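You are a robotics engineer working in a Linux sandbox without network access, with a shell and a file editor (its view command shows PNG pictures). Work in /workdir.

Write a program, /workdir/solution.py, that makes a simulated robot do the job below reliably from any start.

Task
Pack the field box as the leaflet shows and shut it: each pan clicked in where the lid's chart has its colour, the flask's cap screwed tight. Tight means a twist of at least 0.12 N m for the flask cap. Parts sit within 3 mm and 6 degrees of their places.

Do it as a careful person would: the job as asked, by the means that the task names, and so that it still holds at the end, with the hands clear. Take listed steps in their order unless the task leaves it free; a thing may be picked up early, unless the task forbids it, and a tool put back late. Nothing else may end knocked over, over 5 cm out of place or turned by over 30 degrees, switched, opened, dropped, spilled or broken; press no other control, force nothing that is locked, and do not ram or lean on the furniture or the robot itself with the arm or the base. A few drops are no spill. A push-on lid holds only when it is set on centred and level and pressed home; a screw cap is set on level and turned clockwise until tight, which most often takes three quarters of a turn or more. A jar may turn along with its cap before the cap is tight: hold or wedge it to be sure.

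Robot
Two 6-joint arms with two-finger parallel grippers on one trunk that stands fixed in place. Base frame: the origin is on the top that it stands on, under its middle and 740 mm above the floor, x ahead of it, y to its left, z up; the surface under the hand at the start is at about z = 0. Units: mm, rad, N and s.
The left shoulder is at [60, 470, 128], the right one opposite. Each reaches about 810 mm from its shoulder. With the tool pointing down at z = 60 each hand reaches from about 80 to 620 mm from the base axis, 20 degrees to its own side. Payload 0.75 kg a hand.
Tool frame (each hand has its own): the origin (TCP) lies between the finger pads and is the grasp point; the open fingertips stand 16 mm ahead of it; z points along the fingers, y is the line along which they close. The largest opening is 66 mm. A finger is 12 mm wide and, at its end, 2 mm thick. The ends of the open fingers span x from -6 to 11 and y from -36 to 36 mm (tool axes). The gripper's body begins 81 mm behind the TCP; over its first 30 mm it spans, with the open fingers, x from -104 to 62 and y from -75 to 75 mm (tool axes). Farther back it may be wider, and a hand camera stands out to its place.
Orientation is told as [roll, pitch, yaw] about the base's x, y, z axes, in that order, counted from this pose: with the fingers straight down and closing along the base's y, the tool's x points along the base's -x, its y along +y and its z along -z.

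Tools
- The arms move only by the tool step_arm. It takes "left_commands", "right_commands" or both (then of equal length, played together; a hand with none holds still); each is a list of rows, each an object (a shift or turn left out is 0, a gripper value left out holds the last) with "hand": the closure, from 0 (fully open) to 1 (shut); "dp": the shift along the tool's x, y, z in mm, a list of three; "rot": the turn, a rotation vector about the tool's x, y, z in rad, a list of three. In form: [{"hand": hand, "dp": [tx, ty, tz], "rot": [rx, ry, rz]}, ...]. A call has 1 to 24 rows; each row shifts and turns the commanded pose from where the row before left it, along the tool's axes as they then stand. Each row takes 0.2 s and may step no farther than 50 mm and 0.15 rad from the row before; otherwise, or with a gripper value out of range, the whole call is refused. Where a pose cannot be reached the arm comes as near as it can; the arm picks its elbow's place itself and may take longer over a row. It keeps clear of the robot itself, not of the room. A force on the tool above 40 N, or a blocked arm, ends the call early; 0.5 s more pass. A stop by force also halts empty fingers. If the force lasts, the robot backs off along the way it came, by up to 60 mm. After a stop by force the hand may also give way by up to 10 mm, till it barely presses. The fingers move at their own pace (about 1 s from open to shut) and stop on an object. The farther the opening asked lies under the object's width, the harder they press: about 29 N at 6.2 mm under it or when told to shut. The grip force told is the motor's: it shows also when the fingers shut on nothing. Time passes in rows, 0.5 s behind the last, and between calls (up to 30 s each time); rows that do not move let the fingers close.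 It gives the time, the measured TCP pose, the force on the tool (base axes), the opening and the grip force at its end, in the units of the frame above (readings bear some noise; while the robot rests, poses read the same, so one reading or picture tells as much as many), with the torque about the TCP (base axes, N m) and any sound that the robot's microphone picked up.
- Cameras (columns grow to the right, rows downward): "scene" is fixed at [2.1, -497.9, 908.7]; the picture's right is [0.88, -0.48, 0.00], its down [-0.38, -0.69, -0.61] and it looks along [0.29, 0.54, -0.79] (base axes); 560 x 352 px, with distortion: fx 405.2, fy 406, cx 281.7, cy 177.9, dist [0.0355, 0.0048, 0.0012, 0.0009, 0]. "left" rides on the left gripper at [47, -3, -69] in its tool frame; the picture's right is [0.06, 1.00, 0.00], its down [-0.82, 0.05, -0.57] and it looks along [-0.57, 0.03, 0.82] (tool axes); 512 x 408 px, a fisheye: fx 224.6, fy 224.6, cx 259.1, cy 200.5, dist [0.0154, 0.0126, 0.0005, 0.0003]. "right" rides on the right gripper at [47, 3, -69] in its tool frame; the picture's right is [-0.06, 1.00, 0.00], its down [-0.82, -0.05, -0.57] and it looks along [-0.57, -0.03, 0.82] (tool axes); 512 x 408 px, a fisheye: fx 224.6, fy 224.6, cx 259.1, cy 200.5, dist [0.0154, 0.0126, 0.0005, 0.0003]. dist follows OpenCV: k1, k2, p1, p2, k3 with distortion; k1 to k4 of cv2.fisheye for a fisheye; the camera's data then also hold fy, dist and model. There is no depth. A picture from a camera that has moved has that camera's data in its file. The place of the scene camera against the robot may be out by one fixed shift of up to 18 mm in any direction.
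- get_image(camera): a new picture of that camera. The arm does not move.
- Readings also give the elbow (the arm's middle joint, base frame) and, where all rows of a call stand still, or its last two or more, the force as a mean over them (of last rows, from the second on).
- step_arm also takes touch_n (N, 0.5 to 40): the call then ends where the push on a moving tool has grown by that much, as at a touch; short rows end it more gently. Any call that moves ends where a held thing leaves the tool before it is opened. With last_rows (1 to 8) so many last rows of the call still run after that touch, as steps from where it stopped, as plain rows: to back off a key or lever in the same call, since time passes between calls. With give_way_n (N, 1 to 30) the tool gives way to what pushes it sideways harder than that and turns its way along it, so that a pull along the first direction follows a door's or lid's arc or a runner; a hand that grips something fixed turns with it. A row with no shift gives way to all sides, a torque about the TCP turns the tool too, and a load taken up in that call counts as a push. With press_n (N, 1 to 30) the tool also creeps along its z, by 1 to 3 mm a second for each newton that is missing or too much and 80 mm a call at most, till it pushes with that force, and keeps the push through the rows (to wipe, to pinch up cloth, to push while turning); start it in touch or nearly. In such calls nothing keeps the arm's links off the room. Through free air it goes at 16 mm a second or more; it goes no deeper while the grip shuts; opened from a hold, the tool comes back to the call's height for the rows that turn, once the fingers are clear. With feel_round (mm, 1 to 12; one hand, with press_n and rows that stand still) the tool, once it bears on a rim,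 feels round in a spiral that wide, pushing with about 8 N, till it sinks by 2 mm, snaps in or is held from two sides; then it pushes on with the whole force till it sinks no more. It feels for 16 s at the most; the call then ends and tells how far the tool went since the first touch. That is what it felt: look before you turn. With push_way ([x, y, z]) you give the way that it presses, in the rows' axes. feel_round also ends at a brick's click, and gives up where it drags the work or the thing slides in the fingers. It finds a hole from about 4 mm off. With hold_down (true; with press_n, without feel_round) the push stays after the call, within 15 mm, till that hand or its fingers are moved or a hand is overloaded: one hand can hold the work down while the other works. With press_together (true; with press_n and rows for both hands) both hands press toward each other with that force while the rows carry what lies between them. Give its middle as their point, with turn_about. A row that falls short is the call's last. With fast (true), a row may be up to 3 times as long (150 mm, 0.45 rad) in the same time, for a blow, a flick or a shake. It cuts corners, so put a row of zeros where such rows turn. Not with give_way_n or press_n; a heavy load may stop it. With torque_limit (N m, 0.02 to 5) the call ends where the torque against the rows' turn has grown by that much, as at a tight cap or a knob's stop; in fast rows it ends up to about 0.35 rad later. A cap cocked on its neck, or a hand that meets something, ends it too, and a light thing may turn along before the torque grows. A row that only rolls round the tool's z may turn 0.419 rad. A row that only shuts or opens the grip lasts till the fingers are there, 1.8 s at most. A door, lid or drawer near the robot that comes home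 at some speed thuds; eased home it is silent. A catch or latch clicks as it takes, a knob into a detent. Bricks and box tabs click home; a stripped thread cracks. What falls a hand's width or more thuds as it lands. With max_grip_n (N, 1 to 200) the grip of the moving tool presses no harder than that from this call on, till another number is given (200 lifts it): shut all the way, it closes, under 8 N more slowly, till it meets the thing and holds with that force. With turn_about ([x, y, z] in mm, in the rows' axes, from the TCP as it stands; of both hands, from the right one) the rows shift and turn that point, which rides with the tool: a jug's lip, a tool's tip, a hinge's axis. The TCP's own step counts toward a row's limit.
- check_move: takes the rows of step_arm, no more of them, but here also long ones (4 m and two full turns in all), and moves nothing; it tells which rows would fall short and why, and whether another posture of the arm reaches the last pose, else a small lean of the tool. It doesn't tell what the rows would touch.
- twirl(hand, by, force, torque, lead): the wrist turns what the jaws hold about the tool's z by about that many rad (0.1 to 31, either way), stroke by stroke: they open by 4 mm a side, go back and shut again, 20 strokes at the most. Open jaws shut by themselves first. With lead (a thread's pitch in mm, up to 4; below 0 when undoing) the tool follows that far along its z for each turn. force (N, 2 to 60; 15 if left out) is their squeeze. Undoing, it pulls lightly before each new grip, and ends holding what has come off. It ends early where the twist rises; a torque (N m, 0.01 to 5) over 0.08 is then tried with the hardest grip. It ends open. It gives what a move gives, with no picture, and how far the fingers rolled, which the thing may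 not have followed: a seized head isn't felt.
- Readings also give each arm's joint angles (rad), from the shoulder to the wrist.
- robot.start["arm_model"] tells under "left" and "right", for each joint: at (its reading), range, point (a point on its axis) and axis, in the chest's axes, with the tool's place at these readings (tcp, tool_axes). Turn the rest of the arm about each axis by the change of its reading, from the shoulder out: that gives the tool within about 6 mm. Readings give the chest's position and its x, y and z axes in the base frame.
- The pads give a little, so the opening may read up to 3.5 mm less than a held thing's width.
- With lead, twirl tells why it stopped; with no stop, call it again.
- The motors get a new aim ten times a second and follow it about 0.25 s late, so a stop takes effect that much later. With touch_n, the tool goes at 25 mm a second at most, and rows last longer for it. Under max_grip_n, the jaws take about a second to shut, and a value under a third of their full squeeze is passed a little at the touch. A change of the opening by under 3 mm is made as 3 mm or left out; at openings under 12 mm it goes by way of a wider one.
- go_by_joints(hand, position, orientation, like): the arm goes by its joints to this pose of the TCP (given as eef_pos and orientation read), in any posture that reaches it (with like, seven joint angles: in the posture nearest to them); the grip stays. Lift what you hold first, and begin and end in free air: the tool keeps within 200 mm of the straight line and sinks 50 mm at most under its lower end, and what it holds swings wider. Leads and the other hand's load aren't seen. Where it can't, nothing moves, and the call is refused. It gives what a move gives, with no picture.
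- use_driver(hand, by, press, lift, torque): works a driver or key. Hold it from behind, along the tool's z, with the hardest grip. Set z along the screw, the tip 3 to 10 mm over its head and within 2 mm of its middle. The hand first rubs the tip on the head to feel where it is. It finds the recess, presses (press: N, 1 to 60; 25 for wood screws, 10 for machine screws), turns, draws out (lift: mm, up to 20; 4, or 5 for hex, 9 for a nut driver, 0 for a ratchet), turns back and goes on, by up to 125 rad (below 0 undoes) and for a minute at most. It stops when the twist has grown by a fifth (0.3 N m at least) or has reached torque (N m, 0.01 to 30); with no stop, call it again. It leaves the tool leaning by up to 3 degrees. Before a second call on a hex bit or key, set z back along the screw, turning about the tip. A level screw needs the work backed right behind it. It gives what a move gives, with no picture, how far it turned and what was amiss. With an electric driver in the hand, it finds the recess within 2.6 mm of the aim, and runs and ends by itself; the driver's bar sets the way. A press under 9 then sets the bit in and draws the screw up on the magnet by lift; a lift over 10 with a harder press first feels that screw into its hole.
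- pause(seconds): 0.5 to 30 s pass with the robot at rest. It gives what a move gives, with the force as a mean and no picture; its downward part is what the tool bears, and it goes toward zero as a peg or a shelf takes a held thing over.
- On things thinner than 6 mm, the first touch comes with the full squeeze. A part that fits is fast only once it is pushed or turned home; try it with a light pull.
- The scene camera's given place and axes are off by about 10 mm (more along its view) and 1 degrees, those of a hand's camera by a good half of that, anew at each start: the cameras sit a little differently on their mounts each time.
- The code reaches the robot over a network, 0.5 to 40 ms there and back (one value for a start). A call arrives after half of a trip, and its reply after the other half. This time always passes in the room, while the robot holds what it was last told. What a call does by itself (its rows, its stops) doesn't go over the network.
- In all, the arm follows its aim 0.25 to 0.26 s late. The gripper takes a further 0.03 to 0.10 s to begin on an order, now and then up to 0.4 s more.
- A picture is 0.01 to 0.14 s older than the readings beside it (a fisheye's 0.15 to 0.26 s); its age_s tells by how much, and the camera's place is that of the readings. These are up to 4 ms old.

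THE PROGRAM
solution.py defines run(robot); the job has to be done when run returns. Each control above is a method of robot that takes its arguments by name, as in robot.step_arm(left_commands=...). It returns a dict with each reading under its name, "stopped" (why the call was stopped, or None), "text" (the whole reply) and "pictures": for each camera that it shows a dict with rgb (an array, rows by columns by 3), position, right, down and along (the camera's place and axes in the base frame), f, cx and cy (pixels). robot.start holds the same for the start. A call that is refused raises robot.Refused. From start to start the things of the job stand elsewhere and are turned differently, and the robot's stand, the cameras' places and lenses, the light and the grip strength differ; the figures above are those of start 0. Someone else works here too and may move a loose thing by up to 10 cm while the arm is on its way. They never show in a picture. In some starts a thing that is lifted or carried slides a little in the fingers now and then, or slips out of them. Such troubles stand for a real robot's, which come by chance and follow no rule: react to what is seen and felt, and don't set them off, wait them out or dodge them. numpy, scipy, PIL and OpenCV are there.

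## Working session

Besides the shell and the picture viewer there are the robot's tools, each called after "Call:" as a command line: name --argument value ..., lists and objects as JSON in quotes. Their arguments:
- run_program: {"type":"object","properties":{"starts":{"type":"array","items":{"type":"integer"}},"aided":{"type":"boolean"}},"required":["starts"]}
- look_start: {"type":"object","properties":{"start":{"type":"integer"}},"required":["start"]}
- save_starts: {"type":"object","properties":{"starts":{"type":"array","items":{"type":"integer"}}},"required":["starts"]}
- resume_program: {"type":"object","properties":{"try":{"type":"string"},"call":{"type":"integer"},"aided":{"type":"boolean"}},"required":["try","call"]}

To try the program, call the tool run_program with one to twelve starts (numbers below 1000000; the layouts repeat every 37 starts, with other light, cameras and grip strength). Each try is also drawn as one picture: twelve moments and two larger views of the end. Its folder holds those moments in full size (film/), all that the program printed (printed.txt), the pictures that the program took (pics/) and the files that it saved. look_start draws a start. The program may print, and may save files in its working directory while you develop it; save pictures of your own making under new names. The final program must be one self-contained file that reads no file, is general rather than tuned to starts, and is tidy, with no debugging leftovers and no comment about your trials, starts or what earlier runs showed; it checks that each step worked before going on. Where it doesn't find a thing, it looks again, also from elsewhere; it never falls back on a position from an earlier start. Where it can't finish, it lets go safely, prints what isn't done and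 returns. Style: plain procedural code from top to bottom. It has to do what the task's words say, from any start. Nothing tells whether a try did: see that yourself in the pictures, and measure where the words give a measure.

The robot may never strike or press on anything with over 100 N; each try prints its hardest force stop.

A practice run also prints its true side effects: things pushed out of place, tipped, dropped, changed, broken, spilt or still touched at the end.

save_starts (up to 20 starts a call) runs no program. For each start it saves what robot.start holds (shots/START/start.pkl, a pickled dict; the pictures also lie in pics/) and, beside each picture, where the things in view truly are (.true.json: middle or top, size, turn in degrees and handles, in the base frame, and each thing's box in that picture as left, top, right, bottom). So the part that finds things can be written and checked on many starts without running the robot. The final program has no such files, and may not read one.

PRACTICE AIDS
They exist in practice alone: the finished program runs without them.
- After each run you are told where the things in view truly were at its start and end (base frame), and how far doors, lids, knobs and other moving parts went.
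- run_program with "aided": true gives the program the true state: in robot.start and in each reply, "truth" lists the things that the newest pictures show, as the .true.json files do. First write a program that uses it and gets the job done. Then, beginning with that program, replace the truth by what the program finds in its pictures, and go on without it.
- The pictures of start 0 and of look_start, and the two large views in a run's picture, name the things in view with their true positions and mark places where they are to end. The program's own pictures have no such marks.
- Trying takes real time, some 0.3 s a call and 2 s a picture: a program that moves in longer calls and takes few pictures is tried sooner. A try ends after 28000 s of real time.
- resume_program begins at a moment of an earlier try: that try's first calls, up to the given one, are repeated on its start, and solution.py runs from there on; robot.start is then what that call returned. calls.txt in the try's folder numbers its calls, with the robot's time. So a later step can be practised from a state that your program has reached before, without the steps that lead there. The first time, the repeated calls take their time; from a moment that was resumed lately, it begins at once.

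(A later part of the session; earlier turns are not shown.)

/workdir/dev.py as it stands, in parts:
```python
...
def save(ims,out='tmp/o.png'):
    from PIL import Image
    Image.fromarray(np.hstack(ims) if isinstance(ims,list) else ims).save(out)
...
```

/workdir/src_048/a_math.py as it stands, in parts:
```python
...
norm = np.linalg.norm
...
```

View /workdir/tmp/o.png

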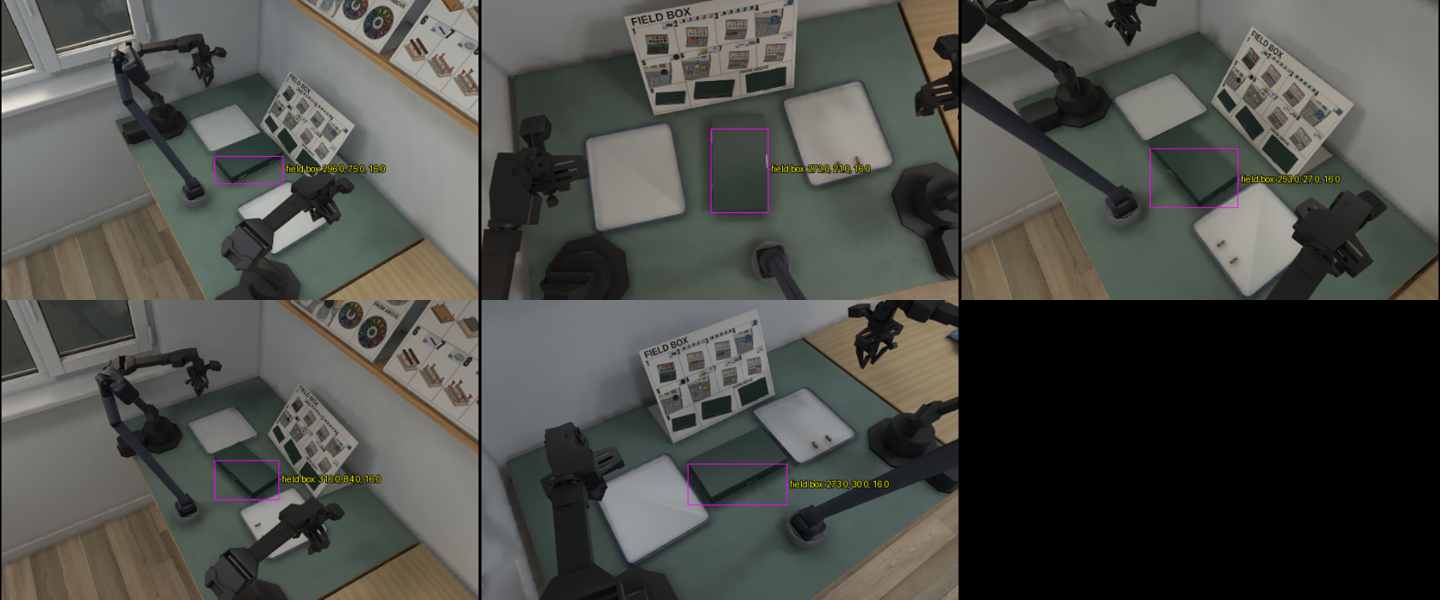

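```bash
cd /workdir && mkdir -p ends && cat > ends/049.txt <<'E'
70: field box middle [253.0, 27.0, 16.0], turned -86.0 degrees; white gouache tube middle [285.0, -27.0, 13.0], turned -86.0 degrees; water flask middle [302.0, -74.0, 19.0], turned -88.0 degrees; pocket sponge middle [248.0, -78.0, 16.0], turned -87.0 degrees; pink eraser middle [204.0, -62.0, 13.0], turned -86.0 degrees; pocket brush middle [198.0, 69.0, 15.0], turned -86.0 degrees; mixing insert middle [266.0, 74.0, 24.0], turned -86.0 degrees; lemon pan middle [287.0, 129.0, 12.0], turned 94.0 degrees; tangerine pan middle [288.0, 102.0, 12.0], turned -86.0 degrees; vermilion pan middle [290.0, 75.0, 12.0], turned 93.0 degrees; opera pan middle [292.0, 48.0, 12.0], turned -86.0 degrees; mauve pan middle [294.0, 21.0, 12.0], turned -87.0 degrees; azure pan middle [237.0, 126.0, 12.0], turned -86.0 degrees; lagoon pan middle [238.0, 99.0, 12.0], turned -86.0 degrees; leaf green pan middle [240.0, 72.0, 12.0], turned -86.0 degrees; earth brown pan middle [242.0, 45.0, 12.0], turned -86.0 degrees
72: field box middle [316.0, 84.0, 16.0], turned -80.0 degrees; white gouache tube middle [354.0, 33.0, 13.0], turned -79.0 degrees; water flask middle [377.0, -11.0, 19.0], turned -81.0 degrees; pocket sponge middle [324.0, -21.0, 16.0], turned -80.0 degrees; pink eraser middle [278.0, -11.0, 13.0], turned -80.0 degrees; pocket brush middle [257.0, 119.0, 15.0], turned -80.0 degrees; mixing insert middle [323.0, 132.0, 24.0], turned -79.0 degrees; lemon pan middle [338.0, 189.0, 12.0], turned -79.0 degrees; tangerine pan middle [343.0, 163.0, 12.0], turned -80.0 degrees; vermilion pan middle [347.0, 136.0, 12.0], turned -80.0 degrees; opera pan middle [352.0, 110.0, 12.0], turned -79.0 degrees; mauve pan middle [357.0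, 83.0, 12.0], turned -80.0 degrees; azure pan middle [289.0, 180.0, 12.0], turned -79.0 degrees; lagoon pan middle [293.0, 154.0, 12.0], turned -80.0 degrees; leaf green pan middle [298.0, 127.0, 12.0], turned -80.0 degrees; earth brown pan middle [303.0, 100.0, 12.0], turned -80.0 degrees
73: field box middle [273.0, 30.0, 16.0], turned -92.0 degrees; white gouache tube middle [297.0, -27.0, 13.0], turned -93.0 degrees; water flask middle [311.0, -75.0, 19.0], turned 177.0 degrees; pocket sponge middle [257.0, -73.0, 16.0], turned -92.0 degrees; pink eraser middle [215.0, -51.0, 13.0], turned -93.0 degrees; pocket brush middle [224.0, 78.0, 16.0], turned -93.0 degrees; mixing insert middle [289.0, 76.0, 24.0], turned -93.0 degrees; lemon pan middle [318.0, 129.0, 12.0], turned -92.0 degrees; tangerine pan middle [316.0, 102.0, 12.0], turned -92.0 degrees; vermilion pan middle [315.0, 75.0, 12.0], turned -92.0 degrees; opera pan middle [314.0, 48.0, 12.0], turned -92.0 degrees; mauve pan middle [313.0, 21.0, 12.0], turned -92.0 degrees; azure pan middle [268.0, 131.0, 12.0], turned -92.0 degrees; lagoon pan middle [266.0, 104.0, 12.0], turned -92.0 degrees; leaf green pan middle [265.0, 77.0, 12.0], turned -92.0 degrees; earth brown pan middle [264.0, 50.0, 12.0], turned -93.0 degrees
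38: field box middle [296.0, 75.0, 16.0], turned -175.0 degrees; white gouache tube middle [242.0, 45.0, 13.0], turned -176.0 degrees; water flask middle [196.0, 25.0, 19.0], turned 3.0 degrees; pocket sponge middle [192.0, 80.0, 16.0], turned 5.0 degrees; pink eraser middle [208.0, 123.0, 13.0], turned 5.0 degrees; pocket brush middle [335.0, 130.0, 16.0], turned -175.0 degrees; mixing insert middle [343.0, 63.0, 24.0], turned -176.0 degrees; lemon pan middle [399.0, 43.0, 12.0], turned -175.0 degrees; tangerine pan middle [372.0, 41.0, 12.0], turned -176.0 degrees; vermilion pan middle [345.0, 39.0, 12.0], turned 4.0 degrees; opera pan middle [319.0, 37.0, 12.0], turned -175.0 degrees; mauve pan middle [292.0, 35.0, 12.0], turned -176.0 degrees; azure pan middle [395.0, 93.0, 12.0], turned -176.0 degrees; lagoon pan middle [368.0, 91.0, 12.0], turned -176.0 degrees; leaf green pan middle [342.0, 89.0, 12.0], turned -175.0 degrees; earth brown pan middle [315.0, 87.0, 12.0], turned -175.0 degrees
40: field box middle [272.0, 21.0, 16.0], turned -11.0 degrees; white gouache tube middle [333.0, 38.0, 13.0], turned -11.0 degrees; water flask middle [382.0, 43.0, 19.0], turned -102.0 degrees; pocket sponge middle [373.0, -9.0, 16.0], turned -11.0 degrees; pink eraser middle [345.0, -48.0, 13.0], turned -11.0 degrees; pocket brush middle [219.0, -21.0, 15.0], turned -11.0 degrees; mixing insert middle [230.0, 44.0, 24.0], turned -11.0 degrees; lemon pan middle [182.0, 79.0, 12.0], turned -11.0 degrees; tangerine pan middle [208.0, 74.0, 12.0], turned 169.0 degrees; vermilion pan middle [235.0, 69.0, 12.0], turned 169.0 degrees; opera pan middle [261.0, 64.0, 12.0], turned 169.0 degrees; mauve pan middle [288.0, 59.0, 12.0], turned 169.0 degrees; azure pan middle [172.0, 30.0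, 12.0], turned 169.0 degrees; lagoon pan middle [199.0, 25.0, 12.0], turned 170.0 degrees; leaf green pan middle [225.0, 20.0, 12.0], turned 169.0 degrees; earth brown pan middle [252.0, 15.0, 12.0], turned 169.0 degrees
E
cat > tmp/chk.py <<'E'
import re,sys,numpy as np
S={'white gouache tube':(56.05,26.6,360),'water flask':(104.5,42.3,90),'pocket sponge':(104.25,-12.3,180),'pink eraser':(85,-54.3,180),'pocket brush':(-45.4,-52.4,360),'mixing insert':(-46.2,14.6,180)}
P=['lemon','tangerine','vermilion','opera','mauve','azure','lagoon','leaf green','earth brown','black']
for i,p in enumerate(P): S[p+' pan']=(-100.2+27*(i%5),(40.15,-10.15)[i//5],180)
for l in open(sys.argv[1]):
    n,rest=l.split(':',1)
    d={m[0].strip():(np.array(eval(m[1])),float(m[2])) for m in re.findall(r'([a-z ]+) middle (\[[^\]]*\]), turned (-?[\d.]+)',rest)}
    b,a=d.pop('field box')
    # the box's turn is given to a whole degree: refine it within +-0.5 from the pans
    best=min(np.arange(a-.5,a+.51,.1),key=lambda t:sum(np.sum((np.array([[np.cos(np.radians(t)),np.sin(np.radians(t))],[-np.sin(np.radians(t)),np.cos(np.radians(t))]])@(p-b)[:2]-S[k][:2])**2) for k,(p,_) in d.items() if 'pan' in k))
    c,s=np.cos(np.radians(best)),np.sin(np.radians(best)); R=np.array([[c,s],[-s,c]])
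    e={k:(np.linalg.norm(R@(p-b)[:2]-S[k][:2]),(t-best+S[k][2]/2)%S[k][2]-S[k][2]/2,p[2]) for k,(p,t) in d.items()}
    k1=max(e,key=lambda k:e[k][0]);k2=max(e,key=lambda k:abs(e[k][1]))
    print(n,len(e),'worst shift %.1f (%s), worst turn %.1f (%s)'%(e[k1][0],k1,e[k2][1],k2),'z',[int(v[2]) for v in e.values()])
E
python3 tmp/chk.py ends/049.txt; head -5 runs/049_start70/calls.txt; grep -c . runs/049_start70/calls.txt; grep -v -E "step_arm|get_image" runs/049_start70/calls.txt | head; ls runs/049_start70/pics | tail -5; ls runs/049_start70/pics | wc -l; ls runs/049_start70/film
```

```text
70 15 worst shift 2.1 (white gouache tube), worst turn -1.5 (water flask) z [13, 19, 16, 13, 15, 24, 12, 12, 12, 12, 12, 12, 12, 12, 12]
72 15 worst shift 2.1 (white gouache tube), worst turn 1.0 (white gouache tube) z [13, 19, 16, 13, 15, 24, 12, 12, 12, 12, 12, 12, 12, 12, 12]
73 15 worst shift 1.6 (pink eraser), worst turn -0.5 (white gouache tube) z [13, 19, 16, 13, 16, 24, 12, 12, 12, 12, 12, 12, 12, 12, 12]
38 15 worst shift 2.2 (pocket brush), worst turn -1.7 (water flask) z [13, 19, 16, 13, 16, 24, 12, 12, 12, 12, 12, 12, 12, 12, 12]
40 15 worst shift 2.2 (pocket sponge), worst turn -1.0 (water flask) z [13, 19, 16, 13, 15, 24, 12, 12, 12, 12, 12, 12, 12, 12, 12]
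1 1.9 s step_arm
2 1.9 s get_image
3 3.7 s step_arm
4 3.7 s get_image
5 6.5 s step_arm
737
769_right.png
772_right.json
772_right.png
776_left.json
776_left.png
302
00_0s.png
01_66s.png
02_93s.png
03_144s.png
04_205s.png
05_253s.png
06_348s.png
07_433s.png
08_595s.png
09_819s.png
10_909s.png
11_1042s.png
```

```bash
cd /workdir && cat src/g_close.py src/h_job.py | grep -v '#dev$'
```

```text
# ---------------------------------------------------- the cap and the lid

TWIST, TURN_STEP, ROUND_CAP = 0.18, np.radians(10), 53


def cap_grip(yaw, lean):
    """The pose of the fingertips in the cap's frame."""
    height = PARTS["cap"]["hold"] + 4 * abs(np.sin(lean))
    return pose(rot_z(yaw) @ DOWN @ rot_y(lean), (0, 0, height)) @ pose(t=(-PAD_MIDDLE, 0, 0))


def plan_strokes():
    """The hand, its lean and its yaws for the longest clockwise stroke on the cap that is clear of the lid."""
    def free(yaw):
        P = cap @ cap_grip(yaw, lean)
        return (within_reach(hand, raised(P, 15))
                and clearances(hand, [joints_for(hand, P)], hand_points(ROUND_CAP), solids)[0] > 2)

    cap, solids, best = place_of("cap"), round_part("cap"), (np.inf,)
    for lean, hand in itertools.product(np.radians([0, 10, -10, 20, -20, 30, -30]), HANDS):
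        for is_free, yaws in itertools.groupby(np.arange(3 * PI, 0, -TURN_STEP), free):
            yaws = list(yaws)
            yaws = yaws[max(0, len(yaws) - 16) // 2:][:16]
            cost = 60 / len(yaws) + (lean / 0.25) ** 2
            if is_free and len(yaws) > 3 and cost < best[0]:
                cost += np.mean([way_in(hand, "cap", cap, cap_grip(yaw, lean), ROUND_CAP, solids)[0]
                                 for yaw in (yaws[0], yaws[len(yaws) // 2])])
                best = min(best, (cost, hand, lean, yaws), key=first)
    if best[0] == np.inf:
        raise Trouble("no arm can turn the cap")
    return best[1:]


def see_cap(hand):
    """The cap's pose on the flask as this arm sees it, turned as it is noted."""
    view, before = look(hand), W["state"][18:]
    box = find_box(view)
    if box is None or box_shift(before) > 15:
        raise Trouble("the box was lost from sight")
    cap = box @ W["boxed"]["cap"]
    T, share = fit_part(view, "cap", cap, [1.5, 1.5, 0.7, 0.01, 0.01, 0.001], (3, 2, 1))
    if share < 0.4:
        raise Trouble("the cap cannot be made out on the flask")
    W["boxed"]["cap"] = shifted(W["boxed"]["cap"], (inv(box) @ T - W["boxed"]["cap"])[:3, 3] * [1, 1, 0])
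    return box @ W["boxed"]["cap"]


def turn_cap(hand, lean, yaws, twists):
    """One clockwise stroke with a light push. Notes the twists felt, and returns whether the cap is tight."""
    grip = cap_grip(yaws[0], lean)
    cap, yaw = tips(hand) @ inv(grip), yaws[0]
    cap = flat(*cap[:2, 3], yaw_of(cap), cap[2, 3])
    while yaw > yaws[-1] + 0.01:
        idle = np.clip(np.median(twists[:12]), 0, 0.15) if len(twists) > 5 else 0.05
        turn = TURN_STEP if not twists or twists[-1] < idle + 0.07 else TURN_STEP / 2
        yaw -= turn
        sunk = PITCH * (yaws[0] - yaw) / (2 * PI)
        goal = raised(cap, -0.6 - sunk) @ cap_grip(yaw, lean)
        above = miss_of(tips(hand), goal, (4, 0, 0))[2] > 1.5 and force_on(hand)[2] < 5
        if move_to(hand, goal, learn=(0.4 * above, 0), rest=2):
            raise Trouble("the hand was stopped while it turned the cap")
        twists.append(W["reply"][hand + "_torque"][2])
        W["boxed"]["cap"][2, 3] = max(FLOOR + CAP_DOWN, W["boxed"]["cap"][2, 3] - PITCH * turn / (2 * PI))
        if len(twists) > 1 and twists[-1] > idle + TWIST and twists[-2] > idle + TWIST / 3:
            return True
    return False


def screw_cap():
    """Screws the cap down, stroke by stroke, until the twist shows that it is tight."""
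    hand, lean, yaws = plan_strokes()
    grip, twists = cap_grip(yaws[0], lean), []
    call_on(hand)
    set_fingers(hand, ROUND_CAP, max_grip_n=200)
    gate = way_in(hand, "cap", place_of("cap"), grip, ROUND_CAP, round_part("cap"))[1]
    travel(hand, gate)
    settle(hand, raised(see_cap(hand) @ grip, rise_of("cap")), 1.5)
    while len(twists) < 130:
        cap = see_cap(hand)
        settle(hand, cap @ grip, 1.0, inv(grip)[:3, 3], 3, 0)
        set_fingers(hand, 0)
        if abs(opening_of(hand) - 35) > 3:
            raise Trouble("the fingers did not close on the cap as they should")
        tight = turn_cap(hand, lean, yaws, twists)
        relax(hand)
        set_fingers(hand, ROUND_CAP)
        if tight:
            W["boxed"]["cap"][2, 3], W["tight"] = FLOOR + CAP_DOWN, True
            back_off(hand, rise_of("cap"), round_part("cap"))
            return True
        back = np.linspace(yaws[-1], yaws[0], len(yaws) * (3 if lean else 1))[1:]
        move_through(hand, [joints_for(hand, cap @ cap_grip(yaw, lean)) for yaw in back])
    raise Trouble("the cap does not get tight")


def on_lid(angle, u, yaw, lean, gap=2.0):
    """The pose of the shut fingertips on the outside of the lid, near its front edge."""
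    point = apply(lid_pose(angle), [u, -130, LID_DEPTH + gap])
    return pose(rot_z(W["state"][20] + yaw) @ DOWN @ rot_y(lean), point) @ pose(t=(-4, 0, 0))


def plan_push():
    """The hand and its place and turn on the lid with which it can follow the lid all the way round."""
    solids, best = obstacles(["lid", "table"]), (np.inf,)
    angles = np.radians([128, 108, 85, 60, 30, 0])
    for lean, u, hand, yaw in itertools.product(np.radians([0, 15, -15, 30, -30]), (0, 35, -35, 70, -70, 105, -105),
                                                HANDS, np.arange(8) * PI / 4):
        cost = (u / 50) ** 2 + (lean / 0.3) ** 2 + abs(np.sin(yaw))
        if cost < best[0]:
            poses = [on_lid(angle, u, yaw, lean) for angle in angles]
            if all(within_reach(hand, P) for P in poses + [raised(poses[0], 50)]):
                path = [joints_for(hand, P) for P in poses]
                room = min(*clearances(hand, path, hand_points(0), solids),
                           *clearances(hand, path[:1], hand_points(0), lid_solids()) + 8)
                cost += max(0, 25 - room) ** 2 / 60 + (max(0, stretch(hand, poses[0]) - 560) / 22) ** 2
                if room > 5 and abs(np.diff(path, axis=0)).max() < 1:
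                    best = min(best, (cost, hand, (u, yaw, lean)), key=first)
    if best[0] == np.inf:
        raise Trouble("no arm can get behind the lid")
    return best[1:]


def push_lid():
    """Pushes the lid over from behind and follows it down. Returns the hand and its pose on the shut lid."""
    view_box(plan_push()[0], 0, -20)
    hand, touch = plan_push()
    call_on(hand)
    set_fingers(hand, 0, max_grip_n=200)
    travel(hand, raised(on_lid(np.radians(128), *touch), 50))
    move_to(hand, on_lid(np.radians(128), *touch))
    move_through(hand, [joints_for(hand, on_lid(angle, *touch)) for angle in np.radians(np.arange(124, 7, -4))])
    return hand, on_lid(0, *touch, gap=0)


def shut_lid():
    """Shuts the lid and presses it home. Its height and its catch's click tell that it is shut."""
    since = len(W["sounds"])
    hand, top = push_lid()
    lower(hand, raised(top, -6), (4, 0, 0))
    if abs(miss_of(tips(hand), top, (4, 0, 0))[2]) < 5:
        press_home(hand, (4, 0, 0), 12 if snapped(since) else 38)
    height = miss_of(tips(hand), top, (4, 0, 0))[2]
    move_to(hand, raised(tips(hand), 50), learn=0)
    if height < -5 and not snapped(since):
        raise Trouble("the lid was missed")
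    W["lid"] = 0.0 if snapped(since) else np.radians(3)
    return True


# ----------------------------------------------------------------- the job

def regroup():
    """After a trouble: takes the hands out of tight places, and lays down what they hold."""
    for hand in HANDS:
        held = W[hand]["held"]
        if not held and opening_of(hand) > 5:
            set_fingers(hand, opening_of(hand) + 8 * (W["reply"][hand + "_gripper_force"] > 3))
        if tips(hand)[2, 3] < 40:
            back_off(hand, 15, obstacles(["table", "floor"]))
        if held:
            lay_down(hand, itertools.islice(free_spots(held[0]), 400))
    return True


def attempt(what, action, tries):
    """Repeats an action until it has worked, and sorts things out after each trouble."""
    troubled = False
    for _ in range(tries):
        try:
            if troubled:
                regroup()
                troubled = False
            if action():
                return
        except Trouble as trouble:
            print("%s: %s" % (what, trouble))
            troubled = True
    raise Defeat


def move_part(name):
    """Takes a part one step nearer to its seat. Returns whether it sits there."""
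    if place_of(name) is None:
        attempt(name, lambda: search_for(name), 3)
    hand, index, spot = plan_move(name)
    try:
        if not grasp(hand, name, grips_of(name)[index]):
            return False
        if spot is not None:
            lay_down(hand, itertools.chain([spot], itertools.islice(free_spots(name), 160)))
            return False
        return put_in(hand)
    except Trouble:
        W["failed"][name, hand, index] = W["failed"].get((name, hand, index), 0) + 1.5
        raise


def begin(robot):
    W.clear()
    W.update(robot=robot, reply=robot.start, state=np.zeros(21),
             spread=np.diag(np.r_[ARM_SPREAD, ARM_SPREAD, 1, 1, 1] ** 2), lid=None, tight=False, trays=[], rests=None,
             seats={name: part["seat"] for name, part in PARTS.items()},
             boxed={}, loose={}, hints={}, wrong={}, fallen=set(), failed={}, sounds=[],
             chance=np.random.default_rng(0))
    for hand in HANDS:
        W[hand] = {"aim": read_pose(hand, robot.start), "sag": np.zeros(6), "play": PLAY, "shy": 0,
                   "held": None, "across": 0}


def pack(name):
    """Puts a part into its place, unless it is there."""
    if name not in W["boxed"]:
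        attempt(name, lambda: move_part(name), 14)


def look_over():
    """Checks that the parts which merely lie in their places are still there."""
    hand = nearest_hand(apply(box_pose(), [60, 0, 0])[:2])
    set_fingers(hand, OPEN_WIDTH)
    view, box = view_box(hand, 40, -30)
    for name in [name for name in W["boxed"] if name not in PANS + ["cap"]]:
        check_seat(name, view, box, 3.0)
    return True


def pack_box():
    """The leaflet's steps, in their order."""
    attempt("looking round", survey, 3)
    names = W["chart"] + ["flask", "cap", "sponge", "tube", "brush", "eraser", "insert"]
    for name in names:
        if name == "cap":
            W["seats"]["cap"] = raised(W["boxed"]["flask"], CAP_ON)
        pack(name)
        if name == "cap":
            attempt(name, screw_cap, 3)
    attempt("box", look_over, 3)
    for name in names:
        pack(name)
    attempt("lid", shut_lid, 3)


def run(robot):
    begin(robot)
    try:
        pack_box()
    except Defeat:
        with contextlib.suppress(Defeat):
            attempt("letting go", regroup, 3)
    for hand in HANDS:
        with contextlib.suppress(Trouble):
            park(hand)
    undone = ["packing the " + name for name in PARTS if name not in W["boxed"]]
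    undone += ["screwing the cap tight"] * (not W["tight"]) + ["shutting the lid"] * (W["lid"] != 0)
    print("Not done: " + ", ".join(undone) if undone else "The box is packed and shut.")
```

```bash
cd /workdir && for d in runs/049_*; do echo $d $(ls $d/pics/*.png | tail -14 | xargs -n1 basename | tr '\n' ' '); done; grep -i -E "stop|force|left|slip" runs/049_start72/calls.txt | head; sed -n '1,3p' runs/049_start72/calls.txt; grep -n "slipped" -B12 -A6 solution.py | sed -n 1,120p
```

```text
runs/049_start38 693_left.png 701_left.png 703_left.png 707_left.png 715_left.png 720_left.png 725_right.png 735_right.png 737_right.png 742_right.png 749_right.png 754_right.png 760_left.png 763_right.png
runs/049_start40 682_left.png 685_left.png 694_left.png 699_left.png 703_right.png 712_right.png 714_right.png 719_right.png 729_right.png 731_right.png 738_right.png 743_right.png 747_left.png 749_left.png
runs/049_start70 704_left.png 709_left.png 715_left.png 720_left.png 724_right.png 736_right.png 740_right.png 747_right.png 749_right.png 752_right.png 764_right.png 769_right.png 772_right.png 776_left.png
runs/049_start72 722_left.png 725_left.png 732_left.png 734_left.png 741_left.png 746_left.png 751_right.png 758_right.png 760_right.png 765_right.png 777_right.png 782_right.png 786_left.png 788_left.png
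runs/049_start73 717_right.png 725_right.png 727_right.png 730_right.png 740_right.png 745_right.png 749_right.png 753_right.png 759_right.png 761_right.png 764_right.png 769_right.png 774_right.png 777_left.png
1 4.0 s step_arm
2 5.7 s step_arm
3 5.7 s get_image
1276-    if stopped:
1277-        W[hand]["aim"] = forward(SHOULDER[hand], holding(hand, read_joints(hand, W["reply"])))
1278-        W[hand]["shy"] = min(6, W[hand]["shy"] + ("robot's body" in stopped))
1279-    return stopped
1280-
1281-
1282-def check_hold(hand):
1283-    held = W[hand]["held"]
1284-    if held and ("left the tool" in (W["reply"]["stopped"] or "") or opening_of(hand) < W[hand]["across"] / 2):
1285-        W[hand]["held"] = None
1286-        W["fallen"].add(held[0])
1287-        mark_missing(held[0], tips(hand)[:3, 3])
1288:        raise Trouble("the %s slipped out of the fingers" % held[0])
1289-
1290-
1291-def aimed_joints(hand):
1292-    return backward(SHOULDER[hand], W[hand]["aim"]) + offsets(hand)
1293-
1294-
```

View /workdir/runs/049_start70/film.png

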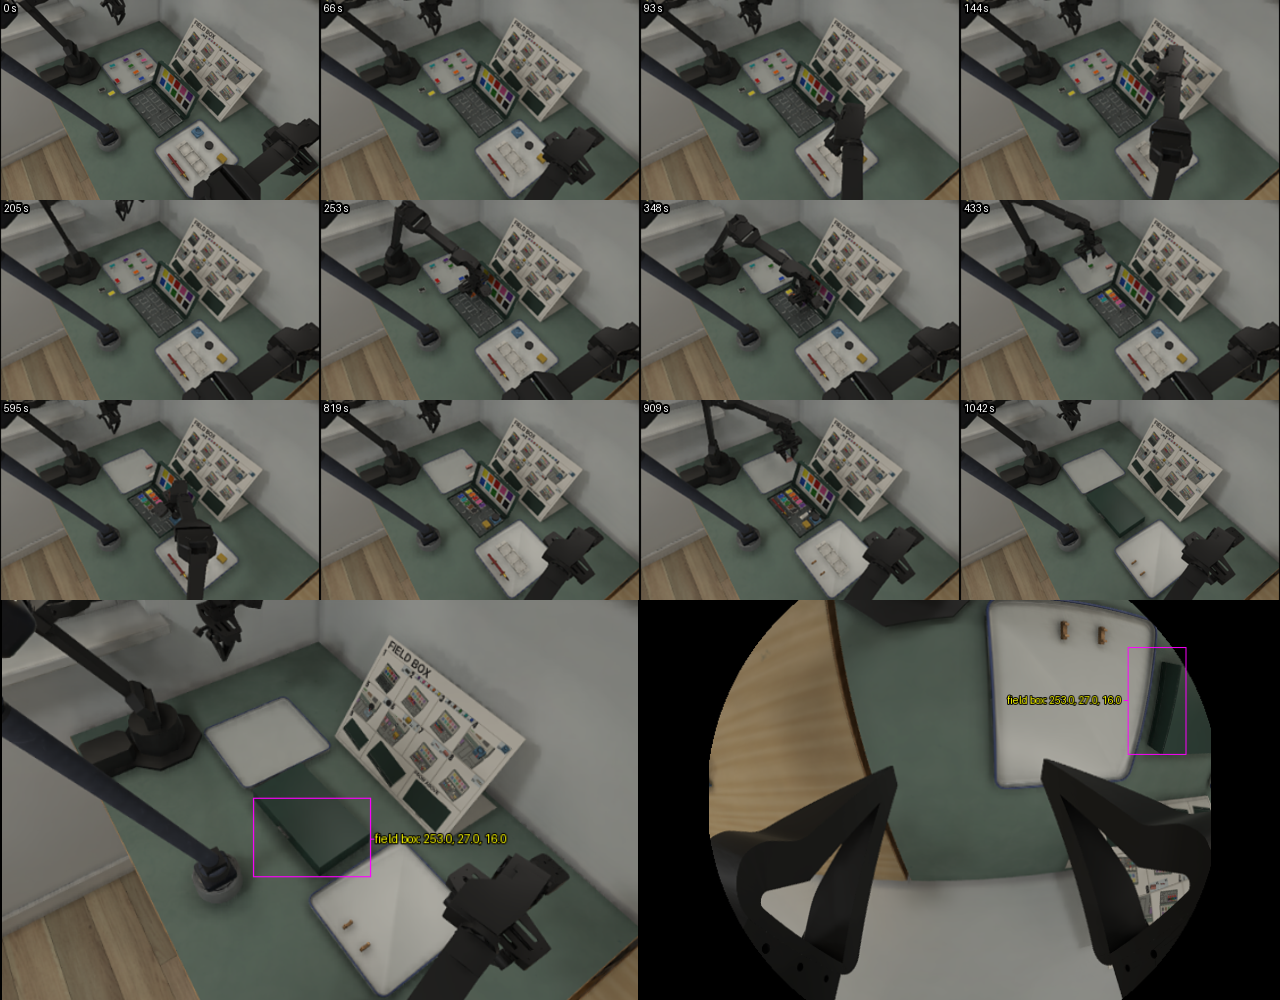

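```bash
cd /workdir && cat > tmp/last.py <<'E'
# the last few hand pictures of each try of a run
import sys,glob
from PIL import Image,ImageDraw
run=int(sys.argv[1]); ks=[int(a) for a in sys.argv[2:]]
ds=sorted(glob.glob('runs/%03d_*'%run))
o=Image.new('RGB',(400*len(ds),319*len(ks)))
for i,d in enumerate(ds):
    fs=sorted(glob.glob(d+'/pics/*.png'))
    for j,k in enumerate(ks):
        m=Image.open(fs[k]).convert('RGB').resize((400,319)); ImageDraw.Draw(m).text((4,4),d[9:]+' '+fs[k].split('/')[-1],fill=(255,255,0)); o.paste(m,(400*i,319*j))
o.save('tmp/o.png')
E
python3 tmp/last.py 49 -12 -11 -2 -1
```

```text
(no output)
```

View /workdir/tmp/o.png

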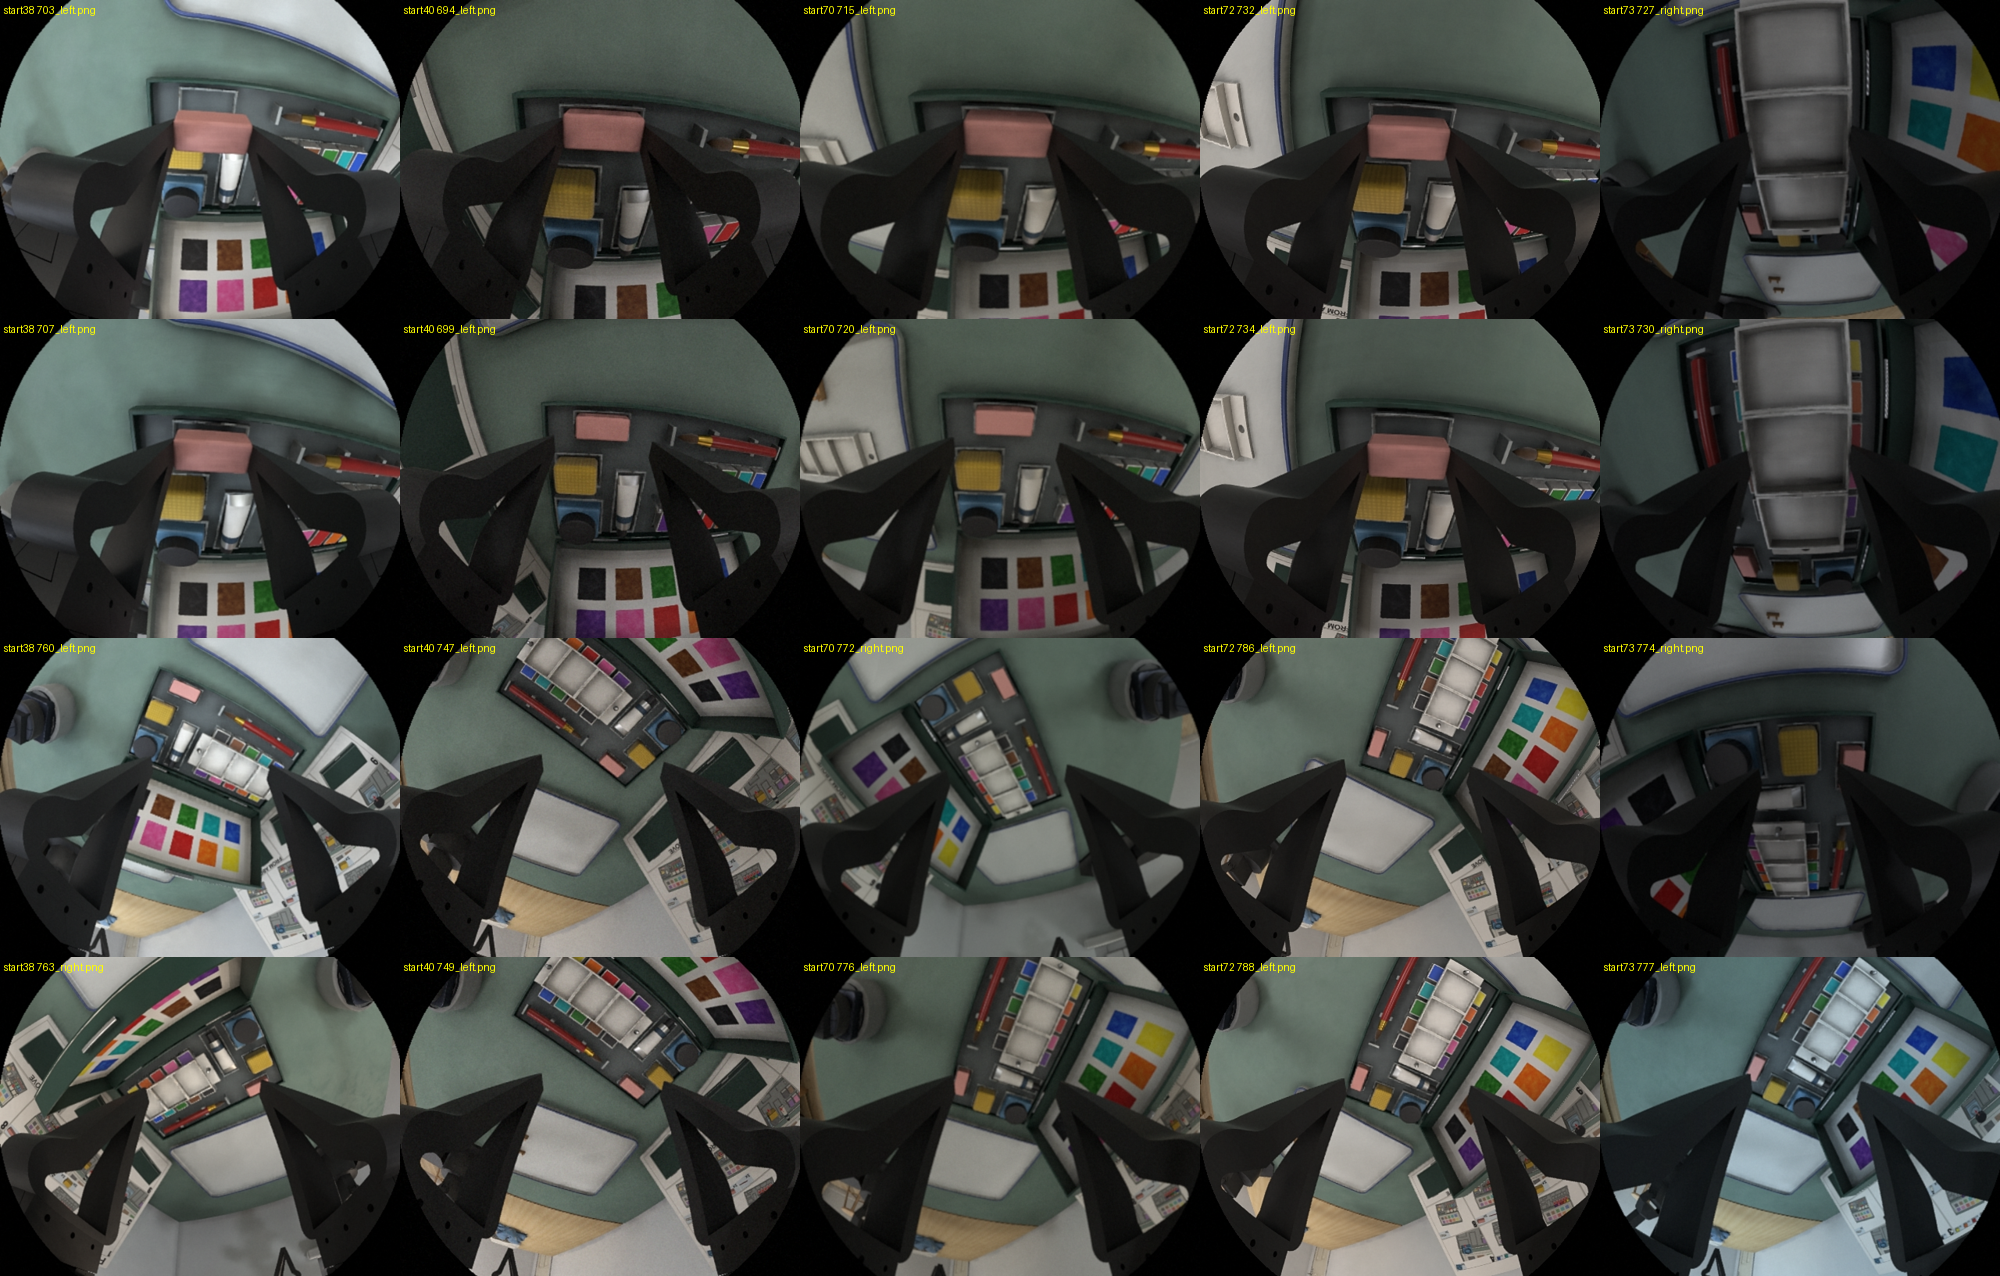

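```bash
cd /workdir && cat > tmp/seq.py <<'E'
import sys,glob
from PIL import Image,ImageDraw
d=sys.argv[1]; a,b=int(sys.argv[2]),int(sys.argv[3])
fs=[f for f in sorted(glob.glob(d+'/pics/*.png')) if a<=int(f.split('/')[-1].split('_')[0])<=b]
w,h,n=330,263,6
o=Image.new('RGB',(w*n,h*((len(fs)+n-1)//n)))
for i,f in enumerate(fs):
    m=Image.open(f).convert('RGB').resize((w,h)); ImageDraw.Draw(m).text((4,4),f.split('/')[-1],fill=(255,255,0)); o.paste(m,(w*(i%n),h*(i//n)))
o.save(sys.argv[4])
E
python3 tmp/seq.py runs/049_start70 722 772 tmp/o1.png; python3 tmp/seq.py runs/049_start38 590 660 tmp/o2.png
```

```text
(no output)
```

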